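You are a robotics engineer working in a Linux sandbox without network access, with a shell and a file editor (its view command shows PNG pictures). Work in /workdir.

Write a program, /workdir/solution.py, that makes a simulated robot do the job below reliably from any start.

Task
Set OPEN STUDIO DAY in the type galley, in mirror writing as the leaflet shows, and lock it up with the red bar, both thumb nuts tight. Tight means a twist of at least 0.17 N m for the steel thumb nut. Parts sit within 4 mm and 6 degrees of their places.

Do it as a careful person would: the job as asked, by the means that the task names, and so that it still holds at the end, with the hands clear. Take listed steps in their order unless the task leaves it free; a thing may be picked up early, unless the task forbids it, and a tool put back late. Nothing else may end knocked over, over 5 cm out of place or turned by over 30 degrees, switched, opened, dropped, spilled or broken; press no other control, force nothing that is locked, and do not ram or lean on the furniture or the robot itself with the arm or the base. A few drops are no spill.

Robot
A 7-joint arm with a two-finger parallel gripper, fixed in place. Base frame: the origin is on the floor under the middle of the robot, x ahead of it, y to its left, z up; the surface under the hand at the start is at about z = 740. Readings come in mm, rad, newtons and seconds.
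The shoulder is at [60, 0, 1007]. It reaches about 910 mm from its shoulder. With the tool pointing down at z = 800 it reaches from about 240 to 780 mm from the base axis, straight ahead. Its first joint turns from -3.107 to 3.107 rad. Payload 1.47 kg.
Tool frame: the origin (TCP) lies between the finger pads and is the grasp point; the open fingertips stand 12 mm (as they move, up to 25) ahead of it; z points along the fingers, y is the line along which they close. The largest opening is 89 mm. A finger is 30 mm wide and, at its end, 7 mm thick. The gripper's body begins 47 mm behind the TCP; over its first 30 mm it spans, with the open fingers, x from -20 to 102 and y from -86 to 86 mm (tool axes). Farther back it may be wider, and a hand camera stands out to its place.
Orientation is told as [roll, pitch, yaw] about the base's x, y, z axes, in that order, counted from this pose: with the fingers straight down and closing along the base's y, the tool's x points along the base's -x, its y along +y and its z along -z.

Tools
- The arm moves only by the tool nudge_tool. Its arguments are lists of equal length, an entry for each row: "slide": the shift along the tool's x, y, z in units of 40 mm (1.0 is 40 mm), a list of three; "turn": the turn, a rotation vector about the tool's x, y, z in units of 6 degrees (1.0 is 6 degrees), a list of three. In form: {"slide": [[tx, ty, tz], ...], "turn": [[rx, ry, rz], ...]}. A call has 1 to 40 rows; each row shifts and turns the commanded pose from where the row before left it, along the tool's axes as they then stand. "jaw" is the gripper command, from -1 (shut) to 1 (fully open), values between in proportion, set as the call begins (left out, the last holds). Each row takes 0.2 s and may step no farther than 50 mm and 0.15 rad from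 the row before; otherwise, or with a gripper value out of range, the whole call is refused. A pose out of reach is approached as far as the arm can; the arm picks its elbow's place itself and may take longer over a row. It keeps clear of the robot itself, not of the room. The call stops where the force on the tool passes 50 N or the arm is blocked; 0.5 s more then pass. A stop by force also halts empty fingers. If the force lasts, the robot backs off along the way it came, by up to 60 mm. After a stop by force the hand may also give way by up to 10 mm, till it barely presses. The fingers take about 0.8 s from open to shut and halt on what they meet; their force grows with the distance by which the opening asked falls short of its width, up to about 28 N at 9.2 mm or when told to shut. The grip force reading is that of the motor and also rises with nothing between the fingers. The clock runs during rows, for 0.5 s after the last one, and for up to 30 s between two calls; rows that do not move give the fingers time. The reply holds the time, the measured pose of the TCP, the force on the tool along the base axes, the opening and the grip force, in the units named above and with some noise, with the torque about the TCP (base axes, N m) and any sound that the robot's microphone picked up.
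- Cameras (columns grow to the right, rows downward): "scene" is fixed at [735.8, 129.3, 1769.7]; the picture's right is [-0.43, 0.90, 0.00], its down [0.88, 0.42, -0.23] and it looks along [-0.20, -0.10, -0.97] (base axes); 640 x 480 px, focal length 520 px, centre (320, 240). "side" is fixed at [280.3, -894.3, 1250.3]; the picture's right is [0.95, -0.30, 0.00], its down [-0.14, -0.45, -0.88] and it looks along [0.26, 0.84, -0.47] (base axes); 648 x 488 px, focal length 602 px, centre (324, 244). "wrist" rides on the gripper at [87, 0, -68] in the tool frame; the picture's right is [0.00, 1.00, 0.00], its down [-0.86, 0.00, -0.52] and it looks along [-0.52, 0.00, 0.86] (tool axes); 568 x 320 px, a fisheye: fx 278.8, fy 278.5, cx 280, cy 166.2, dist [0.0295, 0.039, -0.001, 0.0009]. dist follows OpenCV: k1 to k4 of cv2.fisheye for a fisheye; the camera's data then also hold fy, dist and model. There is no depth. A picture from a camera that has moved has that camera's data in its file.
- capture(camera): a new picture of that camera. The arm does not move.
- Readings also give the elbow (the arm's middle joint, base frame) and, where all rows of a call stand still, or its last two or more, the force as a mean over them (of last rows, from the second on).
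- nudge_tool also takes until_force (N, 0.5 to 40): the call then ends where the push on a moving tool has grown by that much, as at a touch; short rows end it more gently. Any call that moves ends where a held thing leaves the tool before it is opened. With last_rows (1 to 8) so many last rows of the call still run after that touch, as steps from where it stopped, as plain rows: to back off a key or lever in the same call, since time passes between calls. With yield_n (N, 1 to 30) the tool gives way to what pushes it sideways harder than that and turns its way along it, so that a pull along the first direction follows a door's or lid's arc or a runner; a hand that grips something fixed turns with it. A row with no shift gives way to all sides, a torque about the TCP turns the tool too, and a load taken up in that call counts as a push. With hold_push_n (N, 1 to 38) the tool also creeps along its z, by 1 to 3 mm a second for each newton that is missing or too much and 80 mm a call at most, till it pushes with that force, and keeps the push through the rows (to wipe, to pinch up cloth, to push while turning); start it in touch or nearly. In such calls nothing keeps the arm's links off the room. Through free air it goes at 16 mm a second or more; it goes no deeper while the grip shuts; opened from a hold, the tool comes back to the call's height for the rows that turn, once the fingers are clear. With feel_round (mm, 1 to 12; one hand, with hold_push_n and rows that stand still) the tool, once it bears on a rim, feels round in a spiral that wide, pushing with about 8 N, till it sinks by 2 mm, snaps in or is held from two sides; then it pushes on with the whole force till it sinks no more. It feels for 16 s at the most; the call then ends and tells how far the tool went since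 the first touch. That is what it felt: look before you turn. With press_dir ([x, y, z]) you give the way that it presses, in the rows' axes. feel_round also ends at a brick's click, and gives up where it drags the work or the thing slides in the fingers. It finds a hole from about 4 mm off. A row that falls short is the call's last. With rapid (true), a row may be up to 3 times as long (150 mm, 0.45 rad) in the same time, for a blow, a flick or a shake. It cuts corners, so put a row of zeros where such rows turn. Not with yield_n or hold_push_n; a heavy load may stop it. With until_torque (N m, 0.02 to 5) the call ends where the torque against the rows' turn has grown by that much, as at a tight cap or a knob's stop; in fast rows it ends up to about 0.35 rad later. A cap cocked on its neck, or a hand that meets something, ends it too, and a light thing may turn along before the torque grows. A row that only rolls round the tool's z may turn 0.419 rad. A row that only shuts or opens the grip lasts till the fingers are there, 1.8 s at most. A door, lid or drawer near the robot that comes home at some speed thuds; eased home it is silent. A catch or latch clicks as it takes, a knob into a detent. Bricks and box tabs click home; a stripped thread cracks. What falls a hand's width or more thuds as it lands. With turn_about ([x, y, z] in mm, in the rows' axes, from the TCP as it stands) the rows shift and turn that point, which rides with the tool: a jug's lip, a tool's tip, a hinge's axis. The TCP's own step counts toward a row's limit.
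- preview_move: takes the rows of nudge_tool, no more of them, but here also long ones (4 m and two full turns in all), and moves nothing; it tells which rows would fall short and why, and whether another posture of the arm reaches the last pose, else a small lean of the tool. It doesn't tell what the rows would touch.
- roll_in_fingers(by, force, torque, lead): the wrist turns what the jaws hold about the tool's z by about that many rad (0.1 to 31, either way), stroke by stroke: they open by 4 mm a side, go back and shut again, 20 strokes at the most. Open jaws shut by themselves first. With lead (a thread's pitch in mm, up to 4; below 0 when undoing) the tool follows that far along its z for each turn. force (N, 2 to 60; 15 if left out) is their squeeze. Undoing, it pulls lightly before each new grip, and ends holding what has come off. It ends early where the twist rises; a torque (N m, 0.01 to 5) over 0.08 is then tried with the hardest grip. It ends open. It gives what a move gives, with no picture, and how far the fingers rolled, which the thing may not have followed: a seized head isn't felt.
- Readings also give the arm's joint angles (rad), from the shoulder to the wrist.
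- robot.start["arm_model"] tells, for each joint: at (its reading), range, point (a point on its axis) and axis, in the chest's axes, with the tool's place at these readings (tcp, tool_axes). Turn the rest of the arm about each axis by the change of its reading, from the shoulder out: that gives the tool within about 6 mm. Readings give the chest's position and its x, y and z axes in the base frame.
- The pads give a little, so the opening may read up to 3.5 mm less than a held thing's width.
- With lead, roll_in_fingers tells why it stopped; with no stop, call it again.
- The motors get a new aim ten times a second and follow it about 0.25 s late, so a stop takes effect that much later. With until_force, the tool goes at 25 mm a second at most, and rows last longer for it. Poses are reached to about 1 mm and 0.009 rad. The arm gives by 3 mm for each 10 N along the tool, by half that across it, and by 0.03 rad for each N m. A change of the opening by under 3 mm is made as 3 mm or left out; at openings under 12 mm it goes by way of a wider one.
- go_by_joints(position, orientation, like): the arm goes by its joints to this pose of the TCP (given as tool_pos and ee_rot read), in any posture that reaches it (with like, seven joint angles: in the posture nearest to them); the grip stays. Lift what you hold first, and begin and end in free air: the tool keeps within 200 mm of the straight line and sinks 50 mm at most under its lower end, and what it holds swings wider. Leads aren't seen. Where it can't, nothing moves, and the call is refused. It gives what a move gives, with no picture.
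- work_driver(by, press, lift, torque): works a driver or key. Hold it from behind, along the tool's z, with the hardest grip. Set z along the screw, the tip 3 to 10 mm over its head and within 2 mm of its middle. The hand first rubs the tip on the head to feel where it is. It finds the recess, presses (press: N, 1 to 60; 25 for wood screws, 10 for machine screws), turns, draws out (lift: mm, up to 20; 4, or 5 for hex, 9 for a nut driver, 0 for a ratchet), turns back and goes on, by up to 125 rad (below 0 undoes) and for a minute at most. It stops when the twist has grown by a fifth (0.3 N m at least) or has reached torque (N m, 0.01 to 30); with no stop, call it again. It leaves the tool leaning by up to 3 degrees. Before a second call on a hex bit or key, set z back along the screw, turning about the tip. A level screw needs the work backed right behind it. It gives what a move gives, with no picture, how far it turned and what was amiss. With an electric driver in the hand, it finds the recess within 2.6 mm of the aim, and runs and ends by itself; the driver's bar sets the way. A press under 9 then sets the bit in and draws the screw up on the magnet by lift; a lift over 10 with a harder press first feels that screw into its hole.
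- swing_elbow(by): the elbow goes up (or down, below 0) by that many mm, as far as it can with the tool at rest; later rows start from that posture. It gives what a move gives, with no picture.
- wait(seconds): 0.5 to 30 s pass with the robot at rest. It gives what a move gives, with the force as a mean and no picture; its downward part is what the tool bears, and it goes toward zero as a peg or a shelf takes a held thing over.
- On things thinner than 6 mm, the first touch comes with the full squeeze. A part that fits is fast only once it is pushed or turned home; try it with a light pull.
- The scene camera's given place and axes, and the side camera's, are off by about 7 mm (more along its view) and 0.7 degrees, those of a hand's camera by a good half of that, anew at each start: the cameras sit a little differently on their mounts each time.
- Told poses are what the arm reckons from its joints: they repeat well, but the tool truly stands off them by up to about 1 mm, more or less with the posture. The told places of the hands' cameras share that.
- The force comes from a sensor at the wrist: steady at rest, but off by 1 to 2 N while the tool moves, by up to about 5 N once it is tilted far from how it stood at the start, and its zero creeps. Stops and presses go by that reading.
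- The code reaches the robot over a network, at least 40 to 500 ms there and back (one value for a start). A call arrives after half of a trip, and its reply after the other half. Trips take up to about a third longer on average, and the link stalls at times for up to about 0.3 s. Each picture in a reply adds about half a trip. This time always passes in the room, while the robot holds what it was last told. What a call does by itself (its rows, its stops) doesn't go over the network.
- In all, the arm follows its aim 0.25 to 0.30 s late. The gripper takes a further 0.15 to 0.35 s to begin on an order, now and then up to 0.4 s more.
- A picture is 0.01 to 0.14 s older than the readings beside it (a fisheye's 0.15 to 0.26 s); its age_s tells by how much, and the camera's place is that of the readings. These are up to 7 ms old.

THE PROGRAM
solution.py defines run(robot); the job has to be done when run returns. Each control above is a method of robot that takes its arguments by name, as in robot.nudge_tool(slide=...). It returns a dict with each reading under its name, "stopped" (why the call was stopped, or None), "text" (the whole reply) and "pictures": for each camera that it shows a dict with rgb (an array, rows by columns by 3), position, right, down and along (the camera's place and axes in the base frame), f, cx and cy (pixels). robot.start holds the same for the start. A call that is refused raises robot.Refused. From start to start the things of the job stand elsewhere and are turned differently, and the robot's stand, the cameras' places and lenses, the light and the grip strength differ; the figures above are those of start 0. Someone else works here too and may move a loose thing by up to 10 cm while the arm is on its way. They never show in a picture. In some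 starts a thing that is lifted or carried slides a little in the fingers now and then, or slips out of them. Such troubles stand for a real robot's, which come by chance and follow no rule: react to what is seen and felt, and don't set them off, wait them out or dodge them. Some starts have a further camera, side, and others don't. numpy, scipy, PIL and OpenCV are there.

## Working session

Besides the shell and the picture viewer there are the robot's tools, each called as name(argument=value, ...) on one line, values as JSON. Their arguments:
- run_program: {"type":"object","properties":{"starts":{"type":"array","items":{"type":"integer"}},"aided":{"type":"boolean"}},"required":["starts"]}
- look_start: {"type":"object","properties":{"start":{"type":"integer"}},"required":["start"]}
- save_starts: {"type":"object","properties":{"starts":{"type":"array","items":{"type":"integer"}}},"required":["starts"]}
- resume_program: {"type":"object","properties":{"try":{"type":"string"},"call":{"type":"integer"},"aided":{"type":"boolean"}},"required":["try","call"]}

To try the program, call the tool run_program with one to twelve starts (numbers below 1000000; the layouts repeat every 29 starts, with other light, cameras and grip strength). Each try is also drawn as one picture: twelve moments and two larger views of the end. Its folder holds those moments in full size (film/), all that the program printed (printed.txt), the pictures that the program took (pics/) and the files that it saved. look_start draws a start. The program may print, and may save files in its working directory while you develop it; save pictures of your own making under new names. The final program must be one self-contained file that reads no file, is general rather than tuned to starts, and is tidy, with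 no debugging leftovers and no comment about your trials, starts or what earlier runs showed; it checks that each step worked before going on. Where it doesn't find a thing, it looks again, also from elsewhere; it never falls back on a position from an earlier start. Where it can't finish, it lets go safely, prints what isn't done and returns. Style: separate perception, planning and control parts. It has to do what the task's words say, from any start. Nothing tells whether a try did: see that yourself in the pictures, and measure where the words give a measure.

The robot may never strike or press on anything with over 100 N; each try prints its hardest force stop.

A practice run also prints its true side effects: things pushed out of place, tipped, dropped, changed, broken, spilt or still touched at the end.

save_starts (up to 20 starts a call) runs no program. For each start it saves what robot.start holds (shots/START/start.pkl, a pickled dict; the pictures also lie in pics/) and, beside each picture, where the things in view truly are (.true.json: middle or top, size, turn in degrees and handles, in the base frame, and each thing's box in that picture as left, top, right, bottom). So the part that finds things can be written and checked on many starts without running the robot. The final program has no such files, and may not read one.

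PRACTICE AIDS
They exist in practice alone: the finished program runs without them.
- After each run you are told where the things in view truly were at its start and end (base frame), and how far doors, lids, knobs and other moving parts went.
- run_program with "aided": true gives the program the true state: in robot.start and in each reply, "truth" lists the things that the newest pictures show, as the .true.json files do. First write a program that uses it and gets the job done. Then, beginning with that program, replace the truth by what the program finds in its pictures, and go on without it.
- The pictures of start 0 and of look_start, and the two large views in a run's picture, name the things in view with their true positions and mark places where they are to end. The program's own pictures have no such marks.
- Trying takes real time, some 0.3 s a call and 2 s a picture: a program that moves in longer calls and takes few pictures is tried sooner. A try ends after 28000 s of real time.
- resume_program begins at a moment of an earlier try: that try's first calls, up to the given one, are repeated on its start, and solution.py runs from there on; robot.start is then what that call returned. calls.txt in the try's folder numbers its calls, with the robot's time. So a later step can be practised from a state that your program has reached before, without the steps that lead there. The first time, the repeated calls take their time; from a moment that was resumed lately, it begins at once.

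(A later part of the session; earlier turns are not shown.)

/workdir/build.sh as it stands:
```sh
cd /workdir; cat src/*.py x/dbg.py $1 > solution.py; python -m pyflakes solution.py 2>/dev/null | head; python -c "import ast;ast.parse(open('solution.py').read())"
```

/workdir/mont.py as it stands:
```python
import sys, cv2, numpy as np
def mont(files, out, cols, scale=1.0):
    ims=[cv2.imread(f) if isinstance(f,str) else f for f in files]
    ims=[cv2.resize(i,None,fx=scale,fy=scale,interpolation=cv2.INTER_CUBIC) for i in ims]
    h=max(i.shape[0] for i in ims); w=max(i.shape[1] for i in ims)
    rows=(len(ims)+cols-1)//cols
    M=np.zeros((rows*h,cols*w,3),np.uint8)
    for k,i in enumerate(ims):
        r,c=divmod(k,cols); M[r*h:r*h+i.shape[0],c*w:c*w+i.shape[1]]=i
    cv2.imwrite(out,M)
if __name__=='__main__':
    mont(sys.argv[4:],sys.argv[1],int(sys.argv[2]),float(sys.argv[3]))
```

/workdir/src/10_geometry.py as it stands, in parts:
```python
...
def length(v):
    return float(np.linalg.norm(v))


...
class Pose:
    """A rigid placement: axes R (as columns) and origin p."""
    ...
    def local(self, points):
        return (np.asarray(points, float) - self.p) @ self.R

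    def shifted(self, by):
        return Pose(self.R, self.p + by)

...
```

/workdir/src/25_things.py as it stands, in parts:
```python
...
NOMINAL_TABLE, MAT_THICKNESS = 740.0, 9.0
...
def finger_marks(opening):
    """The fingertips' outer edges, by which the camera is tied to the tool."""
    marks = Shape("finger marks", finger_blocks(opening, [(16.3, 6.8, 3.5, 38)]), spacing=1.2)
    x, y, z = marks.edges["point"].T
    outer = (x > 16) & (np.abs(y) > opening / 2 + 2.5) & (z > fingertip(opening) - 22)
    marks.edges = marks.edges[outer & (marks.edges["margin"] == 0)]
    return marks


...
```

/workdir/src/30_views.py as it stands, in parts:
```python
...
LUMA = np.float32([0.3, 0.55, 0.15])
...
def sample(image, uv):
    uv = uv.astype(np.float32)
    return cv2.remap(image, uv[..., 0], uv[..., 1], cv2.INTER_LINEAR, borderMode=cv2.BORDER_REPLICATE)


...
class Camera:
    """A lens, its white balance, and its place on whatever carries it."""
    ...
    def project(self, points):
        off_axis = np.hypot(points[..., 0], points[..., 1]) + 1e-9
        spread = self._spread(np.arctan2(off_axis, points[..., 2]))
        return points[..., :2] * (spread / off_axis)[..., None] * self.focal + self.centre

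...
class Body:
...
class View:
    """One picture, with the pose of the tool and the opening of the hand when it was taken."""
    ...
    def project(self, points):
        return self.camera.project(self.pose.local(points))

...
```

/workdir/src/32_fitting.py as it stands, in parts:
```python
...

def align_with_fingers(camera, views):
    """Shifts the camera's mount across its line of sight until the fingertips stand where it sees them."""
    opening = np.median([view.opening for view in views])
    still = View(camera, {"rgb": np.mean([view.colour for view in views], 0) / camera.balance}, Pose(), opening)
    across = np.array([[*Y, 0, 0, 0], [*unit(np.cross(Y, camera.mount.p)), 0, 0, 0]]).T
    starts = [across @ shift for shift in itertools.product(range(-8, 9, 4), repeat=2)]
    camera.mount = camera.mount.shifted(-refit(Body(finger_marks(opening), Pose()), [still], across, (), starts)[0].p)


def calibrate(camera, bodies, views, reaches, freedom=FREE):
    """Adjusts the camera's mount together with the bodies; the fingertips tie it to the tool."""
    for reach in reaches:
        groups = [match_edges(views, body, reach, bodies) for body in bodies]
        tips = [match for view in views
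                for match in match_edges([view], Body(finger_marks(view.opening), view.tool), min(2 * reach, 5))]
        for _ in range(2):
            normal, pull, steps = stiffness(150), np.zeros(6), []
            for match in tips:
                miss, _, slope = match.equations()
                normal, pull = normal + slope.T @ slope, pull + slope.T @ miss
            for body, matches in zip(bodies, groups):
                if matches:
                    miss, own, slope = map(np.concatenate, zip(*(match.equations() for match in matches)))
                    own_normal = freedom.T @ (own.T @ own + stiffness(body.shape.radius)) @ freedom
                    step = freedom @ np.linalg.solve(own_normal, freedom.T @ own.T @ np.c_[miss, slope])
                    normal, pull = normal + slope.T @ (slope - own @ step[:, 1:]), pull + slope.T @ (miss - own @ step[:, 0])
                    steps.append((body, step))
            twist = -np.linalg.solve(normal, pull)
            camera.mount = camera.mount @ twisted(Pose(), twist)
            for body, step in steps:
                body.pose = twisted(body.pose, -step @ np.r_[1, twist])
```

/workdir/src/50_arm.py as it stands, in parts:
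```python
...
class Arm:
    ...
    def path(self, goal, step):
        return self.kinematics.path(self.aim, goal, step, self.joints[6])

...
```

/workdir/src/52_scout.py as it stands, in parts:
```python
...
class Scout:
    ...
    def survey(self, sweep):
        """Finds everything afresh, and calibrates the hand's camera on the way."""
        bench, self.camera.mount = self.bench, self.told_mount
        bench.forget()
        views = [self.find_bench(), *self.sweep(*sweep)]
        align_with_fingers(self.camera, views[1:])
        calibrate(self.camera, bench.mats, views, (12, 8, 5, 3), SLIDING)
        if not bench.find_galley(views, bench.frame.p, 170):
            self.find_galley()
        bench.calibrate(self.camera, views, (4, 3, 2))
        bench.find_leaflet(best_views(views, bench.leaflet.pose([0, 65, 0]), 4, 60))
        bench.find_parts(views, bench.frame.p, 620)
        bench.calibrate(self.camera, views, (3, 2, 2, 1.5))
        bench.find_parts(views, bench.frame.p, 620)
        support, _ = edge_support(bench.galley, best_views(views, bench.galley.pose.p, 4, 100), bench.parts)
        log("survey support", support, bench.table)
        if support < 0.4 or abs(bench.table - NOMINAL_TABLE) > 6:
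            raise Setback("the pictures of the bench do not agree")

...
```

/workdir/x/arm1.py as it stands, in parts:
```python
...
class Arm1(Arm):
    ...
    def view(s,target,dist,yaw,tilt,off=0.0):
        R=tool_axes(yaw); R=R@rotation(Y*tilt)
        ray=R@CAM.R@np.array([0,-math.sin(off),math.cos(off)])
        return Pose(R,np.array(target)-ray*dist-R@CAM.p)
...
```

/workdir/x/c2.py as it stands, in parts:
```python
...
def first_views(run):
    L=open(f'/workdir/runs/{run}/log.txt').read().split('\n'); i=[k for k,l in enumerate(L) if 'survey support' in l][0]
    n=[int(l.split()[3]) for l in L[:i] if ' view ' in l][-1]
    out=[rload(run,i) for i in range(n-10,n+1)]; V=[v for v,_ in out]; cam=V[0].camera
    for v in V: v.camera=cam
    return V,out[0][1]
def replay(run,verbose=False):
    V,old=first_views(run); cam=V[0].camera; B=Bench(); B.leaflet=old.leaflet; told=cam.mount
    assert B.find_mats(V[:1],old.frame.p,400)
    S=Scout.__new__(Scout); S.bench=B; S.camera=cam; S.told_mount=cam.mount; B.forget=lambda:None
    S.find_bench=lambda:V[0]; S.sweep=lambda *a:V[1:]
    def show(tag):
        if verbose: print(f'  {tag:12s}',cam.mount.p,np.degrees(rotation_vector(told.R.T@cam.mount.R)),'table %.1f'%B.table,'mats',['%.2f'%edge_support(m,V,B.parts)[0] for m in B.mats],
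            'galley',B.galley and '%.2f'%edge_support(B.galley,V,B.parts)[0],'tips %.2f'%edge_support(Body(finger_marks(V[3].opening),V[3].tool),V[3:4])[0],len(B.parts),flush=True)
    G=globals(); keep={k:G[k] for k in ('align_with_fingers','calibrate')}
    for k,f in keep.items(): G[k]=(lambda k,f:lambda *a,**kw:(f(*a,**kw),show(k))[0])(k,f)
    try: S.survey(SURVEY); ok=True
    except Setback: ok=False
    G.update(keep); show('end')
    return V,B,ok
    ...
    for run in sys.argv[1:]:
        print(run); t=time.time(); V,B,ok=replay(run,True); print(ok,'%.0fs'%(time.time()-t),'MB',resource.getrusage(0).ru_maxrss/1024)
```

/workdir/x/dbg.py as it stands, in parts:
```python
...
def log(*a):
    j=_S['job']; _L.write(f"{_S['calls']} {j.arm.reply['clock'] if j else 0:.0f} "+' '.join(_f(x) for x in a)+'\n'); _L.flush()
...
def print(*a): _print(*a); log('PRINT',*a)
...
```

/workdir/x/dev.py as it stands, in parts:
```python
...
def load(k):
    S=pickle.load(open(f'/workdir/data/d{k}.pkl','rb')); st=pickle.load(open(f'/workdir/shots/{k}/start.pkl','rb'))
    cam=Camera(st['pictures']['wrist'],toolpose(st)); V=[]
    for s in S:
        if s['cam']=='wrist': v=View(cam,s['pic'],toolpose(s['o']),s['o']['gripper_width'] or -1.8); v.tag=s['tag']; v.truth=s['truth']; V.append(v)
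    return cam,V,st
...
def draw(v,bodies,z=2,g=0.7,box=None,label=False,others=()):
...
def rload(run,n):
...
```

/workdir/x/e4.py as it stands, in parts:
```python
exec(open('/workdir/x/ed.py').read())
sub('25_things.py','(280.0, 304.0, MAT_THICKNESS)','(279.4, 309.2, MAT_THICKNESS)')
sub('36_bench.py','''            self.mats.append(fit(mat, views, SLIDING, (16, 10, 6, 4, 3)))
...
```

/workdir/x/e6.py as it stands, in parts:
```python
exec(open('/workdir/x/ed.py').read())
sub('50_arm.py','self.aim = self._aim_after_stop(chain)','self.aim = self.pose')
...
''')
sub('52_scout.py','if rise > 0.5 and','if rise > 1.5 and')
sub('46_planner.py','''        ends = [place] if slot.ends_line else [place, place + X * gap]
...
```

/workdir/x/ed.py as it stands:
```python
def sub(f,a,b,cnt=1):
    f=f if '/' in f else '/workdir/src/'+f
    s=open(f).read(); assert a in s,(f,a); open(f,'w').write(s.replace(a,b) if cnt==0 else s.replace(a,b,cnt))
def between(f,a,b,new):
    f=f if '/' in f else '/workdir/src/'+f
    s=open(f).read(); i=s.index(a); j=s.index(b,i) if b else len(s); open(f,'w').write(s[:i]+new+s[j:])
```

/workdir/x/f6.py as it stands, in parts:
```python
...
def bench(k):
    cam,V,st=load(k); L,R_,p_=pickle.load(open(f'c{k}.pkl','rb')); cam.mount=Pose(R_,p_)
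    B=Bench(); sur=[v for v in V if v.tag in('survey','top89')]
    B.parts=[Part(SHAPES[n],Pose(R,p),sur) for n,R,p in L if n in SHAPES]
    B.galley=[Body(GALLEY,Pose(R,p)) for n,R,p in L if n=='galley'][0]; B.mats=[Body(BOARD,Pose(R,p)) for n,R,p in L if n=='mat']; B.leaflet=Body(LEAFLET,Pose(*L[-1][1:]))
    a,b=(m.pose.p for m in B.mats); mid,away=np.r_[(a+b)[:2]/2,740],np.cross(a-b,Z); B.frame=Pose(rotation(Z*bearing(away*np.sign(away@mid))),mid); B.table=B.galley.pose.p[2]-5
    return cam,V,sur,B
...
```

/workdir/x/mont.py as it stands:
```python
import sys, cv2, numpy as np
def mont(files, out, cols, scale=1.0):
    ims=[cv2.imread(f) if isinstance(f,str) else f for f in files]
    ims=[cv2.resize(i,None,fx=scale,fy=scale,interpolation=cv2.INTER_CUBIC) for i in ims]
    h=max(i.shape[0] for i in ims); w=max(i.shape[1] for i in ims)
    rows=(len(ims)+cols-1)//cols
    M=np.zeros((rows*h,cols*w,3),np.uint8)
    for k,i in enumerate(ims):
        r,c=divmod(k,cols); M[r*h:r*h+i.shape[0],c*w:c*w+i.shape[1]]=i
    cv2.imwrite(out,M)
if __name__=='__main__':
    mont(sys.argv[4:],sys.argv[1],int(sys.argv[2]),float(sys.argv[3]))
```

View /workdir/x/o.png

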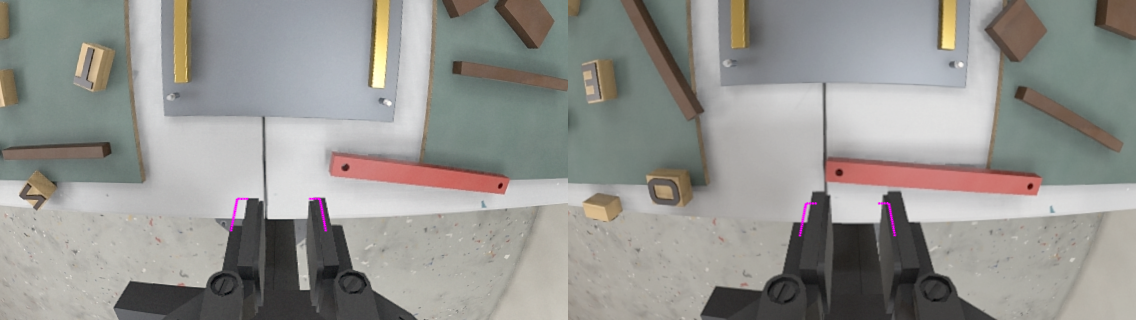

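```bash
cd /workdir && cat > x/c3.py <<'EOF'
exec(open('/workdir/x/c2.py').read().split("if __name__")[0])
D={}
for d in sorted(glob.glob('/workdir/runs/02[358]_start*'))+sorted(glob.glob('/workdir/runs/016_start*')):
    run=os.path.basename(d)
    try:
        V,old=first_views(run)
    except Exception as e: continue
    last=sorted(glob.glob(d+'/v*.pkl'))[-1]; v,_=rload(run,int(last[-7:-4]))
    cam=V[0].camera; S=np.stack([w.colour for w in V[1:]])
    D[run]=dict(pic={**V[0].pic,'rgb':V[0].pic['rgb']},tool=(V[0].tool.R,V[0].tool.p),balance=cam.balance,opening=np.median([w.opening for w in V[1:]]),
        hi=np.float16(np.percentile(S,80,axis=0)),mean=np.float16(S.mean(0)),final=(v.camera.mount.R,v.camera.mount.p))
pickle.dump(D,open('/workdir/data/tips.pkl','wb')); print(len(D))
EOF
python3 x/c3.py; cat > x/c4.py <<'EOF'
exec(open('/workdir/x/dev.py').read())
D=pickle.load(open('/workdir/data/tips.pkl','rb'))
def get(run,key='hi'):
    d=D[run]; cam=Camera(d['pic'],Pose(*d['tool'])); cam.balance=d['balance']
    return cam,View(cam,{'rgb':np.float32(d[key])/cam.balance},Pose(),d['opening']),Pose(*d['final'])
if __name__=='__main__':
    ims=[]
    for run in ('028_start136','028_start138','028_start118'):
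        cam,v,final=get(run); cam.mount=final
        im=draw(v,[Body(finger_marks(v.opening),Pose())],z=2)
        ims.append(im[340:640,360:780])
    cv2.imwrite('/workdir/x/o.png',np.hstack(ims))
EOF
python3 x/c4.py
```

```text
36
```

View /workdir/x/o.png

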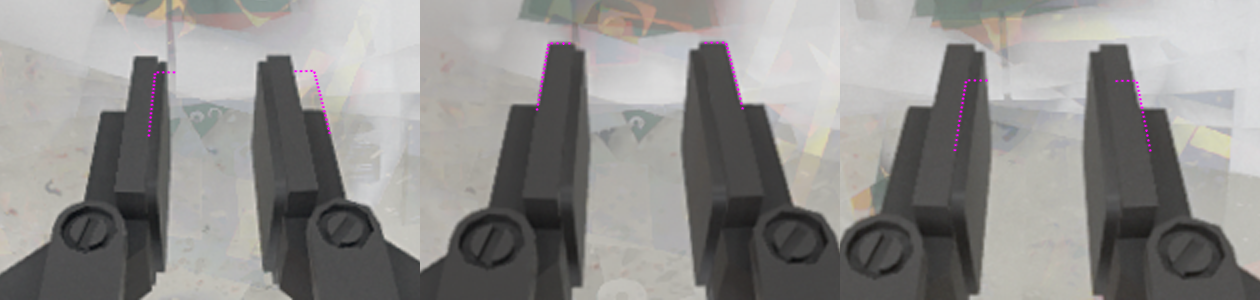

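```bash
cd /workdir && cat > x/e1.py <<'EOF'
exec(open('/workdir/x/ed.py').read())
between('32_fitting.py','def align_with_fingers','def calibrate','''def finger_shift(camera, views):
    """The shift of the camera's mount that puts the fingertips on the outline of what is dark in all the views."""
    brightness = np.log(np.percentile([view.colour @ LUMA for view in views], 80, 0).astype(np.float32) + 10)
    edges, best = finger_marks(np.median([view.opening for view in views])).edges, np.zeros(3)
    outward = (edges["face"] + edges["other"]) * (Y + Z)
    for step, count in ((1.5, 12), (0.3, 6)):
        shifts = best + step * np.array(list(itertools.product(range(-count, count + 1), repeat=3)))
        points = edges["point"] - shifts[:, None]
        contrast = sum(side * sample(brightness, camera.project(camera.mount.local(points + side * by * outward))).sum(1)
                       for side in (1, -1) for by in (0.4, 1.2, 3.0))
        best = shifts[contrast.argmax()]
    return best


''')
sub('52_scout.py','''        align_with_fingers(self.camera, views[1:])
''','''        self.camera.mount = self.camera.mount.shifted(finger_shift(self.camera, views[1:]))
''')
EOF
python3 x/e1.py; cat > x/c5.py <<'EOF'
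exec(open('/workdir/x/c4.py').read().split("if __name__")[0])
ims=[]
for run in D:
    cam,v,final=get(run); told=cam.mount; t=time.time()
    s=finger_shift(cam,[v]); P=finger_marks(v.opening).edges['point']
    cam.mount=told.shifted(s); a=v.project(P)
    if run[4:] in ('start136','start138','start118'): ims.append(draw(v,[Body(finger_marks(v.opening),Pose())],z=2)[340:540,400:740])
    cam.mount=final; b=v.project(P); s2=finger_shift(cam,[v])
    print(run[9:],s.round(1),'%.1fpx'%np.abs(a-b).max(),s2.round(1),end=' | ')
print(time.time()-t)
cv2.imwrite('/workdir/x/o.png',np.hstack(ims))
EOF
python3 x/c5.py
```

```text
32 [ 1.8 11.7 -6.9] 41.6px [-1.5  7.5 -1.5] | 35 [-17.1  -4.5 -14.4] 68.9px [ 6.  9. -3.] | 36 [-17.4 -15.    4.2] 62.9px [15. 12. 15.] | 37 [-18.  -18.   -1.5] 63.1px [ 15. -18.  15.] | 38 [-19.2  -1.2  -9. ] 65.6px [-4.5  7.5 12. ] | 39 [-18.   6.   6.] 28.2px [-3.  -1.5  4.5] | 40 [-9.  12.  -4.5] 39.9px [-13.5  -3.   -7.5] | 41 [-16.5   6.6 -12.6] 74.5px [  3.   -0.9 -15.3] | 42 [ 6.  12.   1.5] 26.7px [-18.  -15.   16.5] | 43 [-12.    6.    7.5] 20.4px [  1.5 -10.5  15. ] | 44 [ -7.5  -7.5 -12. ] 50.0px [-17.7 -16.2   1.5] | 46 [ 7.5 -6.   1.5] 21.2px [  3.  -13.5   3. ] | 31 [ 3.  13.5 13.5] 49.4px [-18.3 -16.5 -14.1] | 33 [-15.   18.   16.5] 73.6px [-19.5   9.3  10.8] | 34 [-15.  -16.5   1.5] 57.4px [ 18.  -16.5 -15. ] | 45 [-17.7 -16.5  -7.2] 56.1px [-6.   4.5  9. ] | 47 [-3.  -7.5  4.5] 37.7px [-19.8   3.3  12.3] | 48 [-14.4   9.3  -1.2] 47.5px [-19.8  -9.9  18. ] | 51 [-18.   9.  -9.] 58.8px [-15.  -3.  -9.] | 52 [-16.5  -4.5   9. ] 31.8px [-17.4 -18.9   3. ] | 54 [  8.4   1.8 -15. ] 19.9px [ 3.   7.5 -9. ] | 56 [-17.1 -12.    8.4] 41.4px [-19.5  -5.7 -18. ] | 70 [ -6.  -3. -12.] 20.0px [ 6.  15.  -4.5] | 75 [ -6.   0. -15.] 40.1px [-10.5  12.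   -3. ] | 116 [-16.5   6.   -7.5] 59.2px [-15.   14.7  -1.8] | 117 [-4.5 12.  -4.5] 36.1px [-16.8   9.3 -13.8] | 118 [  1.5  -4.5 -10.5] 31.6px [  3.   -7.5 -16.5] | 125 [-13.5 -13.5 -18. ] 56.3px [-18.   -7.5 -13.5] | 132 [-7.5  3.   0. ] 21.9px [-18.  -16.5 -16.5] | 135 [-16.5  15.   -4.5] 49.6px [-10.5   1.5  16.5] | 136 [-3.   1.5  0. ] 23.6px [ 0. -6.  6.] | 137 [4.5 6.  0. ] 27.4px [-16.5 -18.    4.5] | 138 [ 4.5 13.5 -7.5] 50.8px [-18.9  -4.8 -18.9] | 140 [-18.    9.   10.5] 35.0px [ 4.5 12.  -3. ] | 142 [ -7.5   4.5 -16.5] 44.2px [-13.5  -9.3   1.2] | 144 [ 3.  10.5 16.5] 48.2px [ 6.  12.  10.5] | 1.0331175327301025
```

View /workdir/x/o.png

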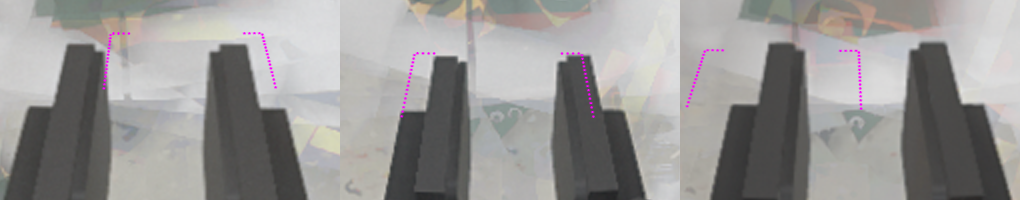

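```bash
cd /workdir && sed -n 1,75p src/20_solids.py; python3 - <<'EOF'
exec(open('/workdir/x/dev.py').read())
e=finger_marks(20).edges; print(len(e)); 
for i in (0,7,12,len(e)-1): print(e[i])
EOF
```

```text
# =============================================================================
# Solid models: what a thing looks like from any side
# =============================================================================

PLAIN, WOOD, INK, BROWN, RED, BRASS, MAT, STEEL, DARK, PAPER, PRINT = MATERIALS = range(11)

EDGE = np.dtype([("point", float, 3), ("along", float, 3), ("face", float, 3), ("other", float, 3),
                 ("margin", float), ("material", int), ("weight", float)])


def edge_samples(points, face, inward, other, material, margin=0.0, weight=1.0):
    """Points on a border of a face. They show where both `face` and `other` face the eye."""
    samples = np.zeros(len(points), EDGE)
    samples["point"], samples["face"], samples["other"] = points, face, other
    samples["along"] = np.cross(face, inward)
    samples["margin"], samples["material"], samples["weight"] = margin, material, weight
    return samples


def corner_samples(points, a, b, material, crease=0.5):
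    """A right-angled edge between faces a and b: as the outline of either, or as a crease."""
    return [edge_samples(points, a, -b, -b, material), edge_samples(points, b, -a, -a, material),
            edge_samples(points, a, -b, b, PLAIN, 0.15, crease)]


def spaced(low, high, spacing):
    count = max(2, round((high - low) / spacing))
    return low + (high - low) * (np.arange(count) + 0.5) / count


def ring(count):
    angles = np.arange(count) * math.tau / count
    return np.stack([np.cos(angles), np.sin(angles), np.zeros(count)], 1)


class Block:
    def __init__(self, low, high, material=PLAIN):
        self.low, self.high = np.minimum(low, high) * 1.0, np.maximum(low, high) * 1.0
        self.material = material

    def edges(self, spacing):
        found, axes = [], np.eye(3)
        for i, j, k in ((0, 1, 2), (1, 2, 0), (2, 0, 1)):
            line = np.outer(spaced(self.low[i], self.high[i], spacing), axes[i])
            for a, b in itertools.product((axes[j], -axes[j]), (axes[k], -axes[k])):
                corner = np.where(a + b > 0, self.high, self.low) * np.abs(a + b)
                found += corner_samples(corner + line, a, b, self.material)
        return found

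    def span(self, origin, ray):
        """Where rays enter and leave the bounding box."""
        a, b = (self.low - origin) / ray, (self.high - origin) / ray
        near, far = np.minimum(a, b), np.maximum(a, b)
        return (np.maximum(np.maximum(near[:, 0], near[:, 1]), np.maximum(near[:, 2], 0)),
                np.minimum(np.minimum(far[:, 0], far[:, 1]), far[:, 2]))

    def trace(self, origin, ray):
        enter, leave = self.span(origin, ray)
        return np.where(enter < leave, enter, np.inf)


class Drum(Block):
    """An upright cylinder."""

    def __init__(self, x, y, radius, bottom, top, material=PLAIN):
        super().__init__([x - radius, y - radius, bottom], [x + radius, y + radius, top], material)
        self.centre, self.radius = np.array([x, y, 0.0]), radius

    def edges(self, spacing):
        found, out = [], ring(max(8, round(math.tau * self.radius / spacing)))
        for z, cap in ((self.low[2], -Z), (self.high[2], Z)):
            rim = self.centre + out * self.radius + z * Z
            found += corner_samples(rim, cap, out, self.material, crease=1.0)
        out = ring(32)
        before, after = (out @ rotation(Z * side * math.pi / 32) for side in (1, -1))
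80
([16.3, 12.833333333333334, 21.77954164959908], [0.0, -1.0, 0.0], [0.0, 0.0, 1.0], [-1.0, -0.0, -0.0], 0.0, 8, 1.0)
([16.3, 16.233333333333334, 21.77954164959908], [0.0, 1.0, 0.0], [1.0, 0.0, 0.0], [-0.0, -0.0, -1.0], 0.0, 8, 1.0)
([16.3, 16.8, 8.09850716684046], [0.0, 0.0, -1.0], [1.0, 0.0, 0.0], [-0.0, -1.0, -0.0], 0.0, 8, 1.0)
([16.3, -16.8, 21.18471406339218], [0.0, 0.0, -1.0], [-0.0, -1.0, -0.0], [-1.0, -0.0, -0.0], 0.0, 8, 1.0)
```

```bash
cd /workdir && cat > x/e1.py <<'EOF'
exec(open('/workdir/x/ed.py').read())
sub('25_things.py','''marks.edges[outer & (marks.edges["margin"] == 0)]''','''marks.edges[outer & (marks.edges["margin"] == 0) & (marks.edges["face"] @ X > 0.5)]''')
sub('32_fitting.py','''    outward = (edges["face"] + edges["other"]) * (Y + Z)
''','''    outward = -edges["other"]
''')
EOF
python3 x/e1.py; python3 x/c5.py
```

```text
32 [ 1.8 -3.9 -7.2] 1.5px [ 0.3  0.  -0.6] | 35 [ 4.2 -3.3 -0.9] 0.7px [ 0.3  0.  -0.3] | 36 [-1.5  3.6 -1.8] 0.7px [ 0.6  0.  -0.9] | 37 [1.2 2.4 0.9] 0.8px [ 0.9  0.  -1.2] | 38 [-2.7 -1.2  6.3] 0.5px [ 0.3  0.  -0.3] | 39 [-3.9 -0.9  3. ] 0.7px [ 0.3  0.  -0.3] | 40 [ 5.1 -1.8 -2.7] 1.0px [ 0.9  0.  -1.2] | 41 [-2.4 -3.3  9.9] 0.3px [0. 0. 0.] | 42 [-1.2  2.7 -1.2] 0.6px [ 0.6  0.  -0.9] | 43 [ 1.5  3.  -5.7] 0.8px [ 0.9  0.  -1.2] | 44 [4.2 0.6 1.8] 1.3px [ 0.9  0.  -1.2] | 46 [ 2.7 -1.5 -4.8] 0.9px [ 0.9  0.  -0.9] | 31 [-6.6  0.   0. ] 0.7px [ 0.9  0.  -1.2] | 33 [ 0.6  0.3 -3.9] 1.4px [ 0.3  0.  -0.3] | 34 [-0.9  1.5 -0.9] 0.7px [ 0.3  0.  -0.3] | 45 [1.5 0.6 0. ] 0.8px [ 0.6  0.  -0.9] | 47 [-2.1  5.4  2.4] 0.5px [ 0.6  0.  -0.9] | 48 [-4.5  0.3 10.5] 1.0px [ 0.6  0.  -0.6] | 51 [ 3.9  3.3 -2.7] 0.4px [ 0.3  0.  -0.6] | 52 [-9.   3.6 -0.3] 0.6px [ 0.3  0.  -0.3] | 54 [-1.8  5.1  5.7] 0.5px [ 0.9  0.  -1.2] | 56 [-3.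  -3.  -7.8] 1.2px [ 0.9  0.  -1.2] | 70 [-3.9  0.6 -3.6] 1.2px [ 0.9  0.  -1.2] | 75 [0.6 1.8 0. ] 0.8px [ 0.6  0.  -0.9] | 116 [ 2.1 -1.2  2.4] 0.5px [ 0.6  0.  -0.9] | 117 [ 1.2 -0.9 -8.7] 1.6px [ 0.6  0.  -0.9] | 118 [-7.5  2.1  5.7] 19.7px [-8.7  3.  -0.6] | 125 [ 7.2 -0.6 -9.3] 0.7px [ 0.9  0.  -1.2] | 132 [0.9 4.8 1.8] 0.7px [0. 0. 0.] | 135 [-1.2 -1.8  1.2] 0.7px [ 0.6  0.  -0.9] | 136 [ 2.7 -1.5 -6.6] 14.1px [-0.6  4.8 -4.8] | 137 [-3.9 -2.1  5.4] 0.6px [ 0.3  0.  -0.3] | 138 [-5.4 -3.   3. ] 1.0px [ 0.3  0.  -0.6] | 140 [-3.6  1.5  0. ] 0.6px [ 0.6  0.  -0.9] | 142 [ 2.1 -2.1 -1.8] 0.6px [ 0.9  0.  -0.9] | 144 [-0.6  0.9 -2.4] 0.8px [ 0.6  0.  -0.6] | 0.4947824478149414
```

View /workdir/x/o.png

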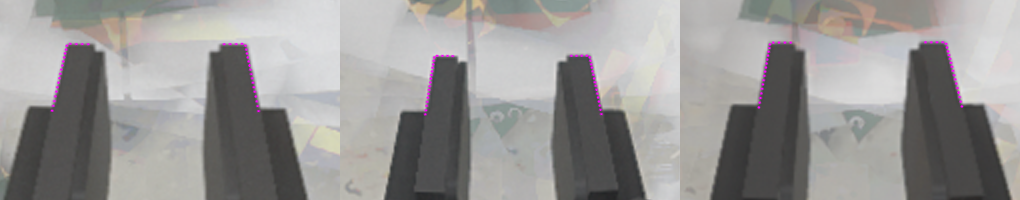

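```bash
cd /workdir && cat > x/e1.py <<'EOF'
exec(open('/workdir/x/ed.py').read())
sub('52_scout.py','''        log("survey support", support, bench.table)
        if support < 0.4 or abs(bench.table - NOMINAL_TABLE) > 6:
''','''        log("survey support", support, bench.table, finger_shift(self.camera, views[1:]))
        if support < 0.4 or abs(bench.table - NOMINAL_TABLE) > 6 or length(finger_shift(self.camera, views[1:])) > 3:
''')
sub('/workdir/x/c2.py',"('align_with_fingers','calibrate')","('calibrate',)")
sub('/workdir/x/c2.py',"print(ok,","print(ok,dict(B.missing),finger_shift(V[0].camera,V[1:]),")
EOF
python3 x/e1.py; (python3 x/c2.py 028_start136 028_start116 > x/o1.txt &  python3 x/c2.py 028_start138 028_start118 > x/o2.txt; wait); cat x/o1.txt x/o2.txt
```

```text
028_start136
  calibrate    [ 90.04  -2.2  -73.16] [-0.23 -0.1   0.33] table 740.0 mats ['0.68', '0.75'] galley None tips 0.87 0
  calibrate    [ 90.11  -2.21 -73.03] [-0.28 -0.09  0.41] table 740.0 mats ['0.63', '0.75'] galley 0.73 tips 0.86 0
  calibrate    [ 90.09  -2.16 -73.1 ] [-0.24 -0.12  0.36] table 740.5 mats ['0.80', '0.79'] galley 0.73 tips 0.87 20
  end          [ 90.09  -2.16 -73.1 ] [-0.24 -0.12  0.36] table 740.1 mats ['0.84', '0.83'] galley 0.70 tips 0.87 20
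True {} [ 0.3  0.  -0.6] 78s MB 354.39453125
028_start116
  calibrate    [ 87.09  -1.28 -66.18] [ 0.29 -0.01 -0.35] table 740.0 mats ['0.71', '0.73'] galley None tips 0.60 0
  calibrate    [ 86.64  -1.2  -65.38] [ 0.29 -0.04 -0.33] table 740.0 mats ['0.60', '0.61'] galley 0.72 tips 0.67 0
  calibrate    [ 86.47  -1.31 -65.2 ] [ 0.3   0.02 -0.36] table 739.3 mats ['0.71', '0.73'] galley 0.71 tips 0.67 20
  end          [ 86.47  -1.31 -65.2 ] [ 0.3   0.02 -0.36] table 738.6 mats ['0.74', '0.83'] galley 0.69 tips 0.67 20
True {} [ 0.6  0.  -0.9] 64s MB 466.23046875
028_start138
  calibrate    [ 79.7   -2.91 -64.  ] [-0.17 -0.25  0.09] table 740.0 mats ['0.71', '0.78'] galley None tips 0.94 0
  calibrate    [ 79.67  -2.83 -63.98] [-0.15 -0.3   0.1 ] table 740.0 mats ['0.70', '0.77'] galley 0.76 tips 0.95 0
  calibrate    [ 79.68  -2.9  -63.97] [-0.15 -0.27  0.08] table 740.4 mats ['0.83', '0.82'] galley 0.76 tips 0.94 20
  end          [ 79.68  -2.9  -63.97] [-0.15 -0.27  0.08] table 740.3 mats ['0.84', '0.83'] galley 0.75 tips 0.94 20
True {} [ 0.3  0.  -0.6] 78s MB 334.015625
028_start118
  calibrate    [ 78.68   0.98 -60.98] [-0.59 -0.1  -0.18] table 740.0 mats ['0.44', '0.49'] galley None tips 0.90 0
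  calibrate    [ 78.76   0.79 -60.65] [-0.71  0.   -0.23] table 740.0 mats ['0.41', '0.44'] galley 0.77 tips 0.91 0
  calibrate    [ 78.67   0.83 -60.58] [-0.7  -0.02 -0.22] table 740.3 mats ['0.78', '0.74'] galley 0.77 tips 0.90 20
  end          [ 78.67   0.83 -60.58] [-0.7  -0.02 -0.22] table 739.5 mats ['0.83', '0.81'] galley 0.74 tips 0.90 20
True {} [ 0.6  0.  -0.9] 68s MB 439.22265625
```

```bash
cd /workdir && bash build.sh && python3 -c "import ast;ast.parse(open('solution.py').read())" && rm -f runs/0{0,1}*/v*.pkl && du -sh runs
```

```text
3.2G	runs
```

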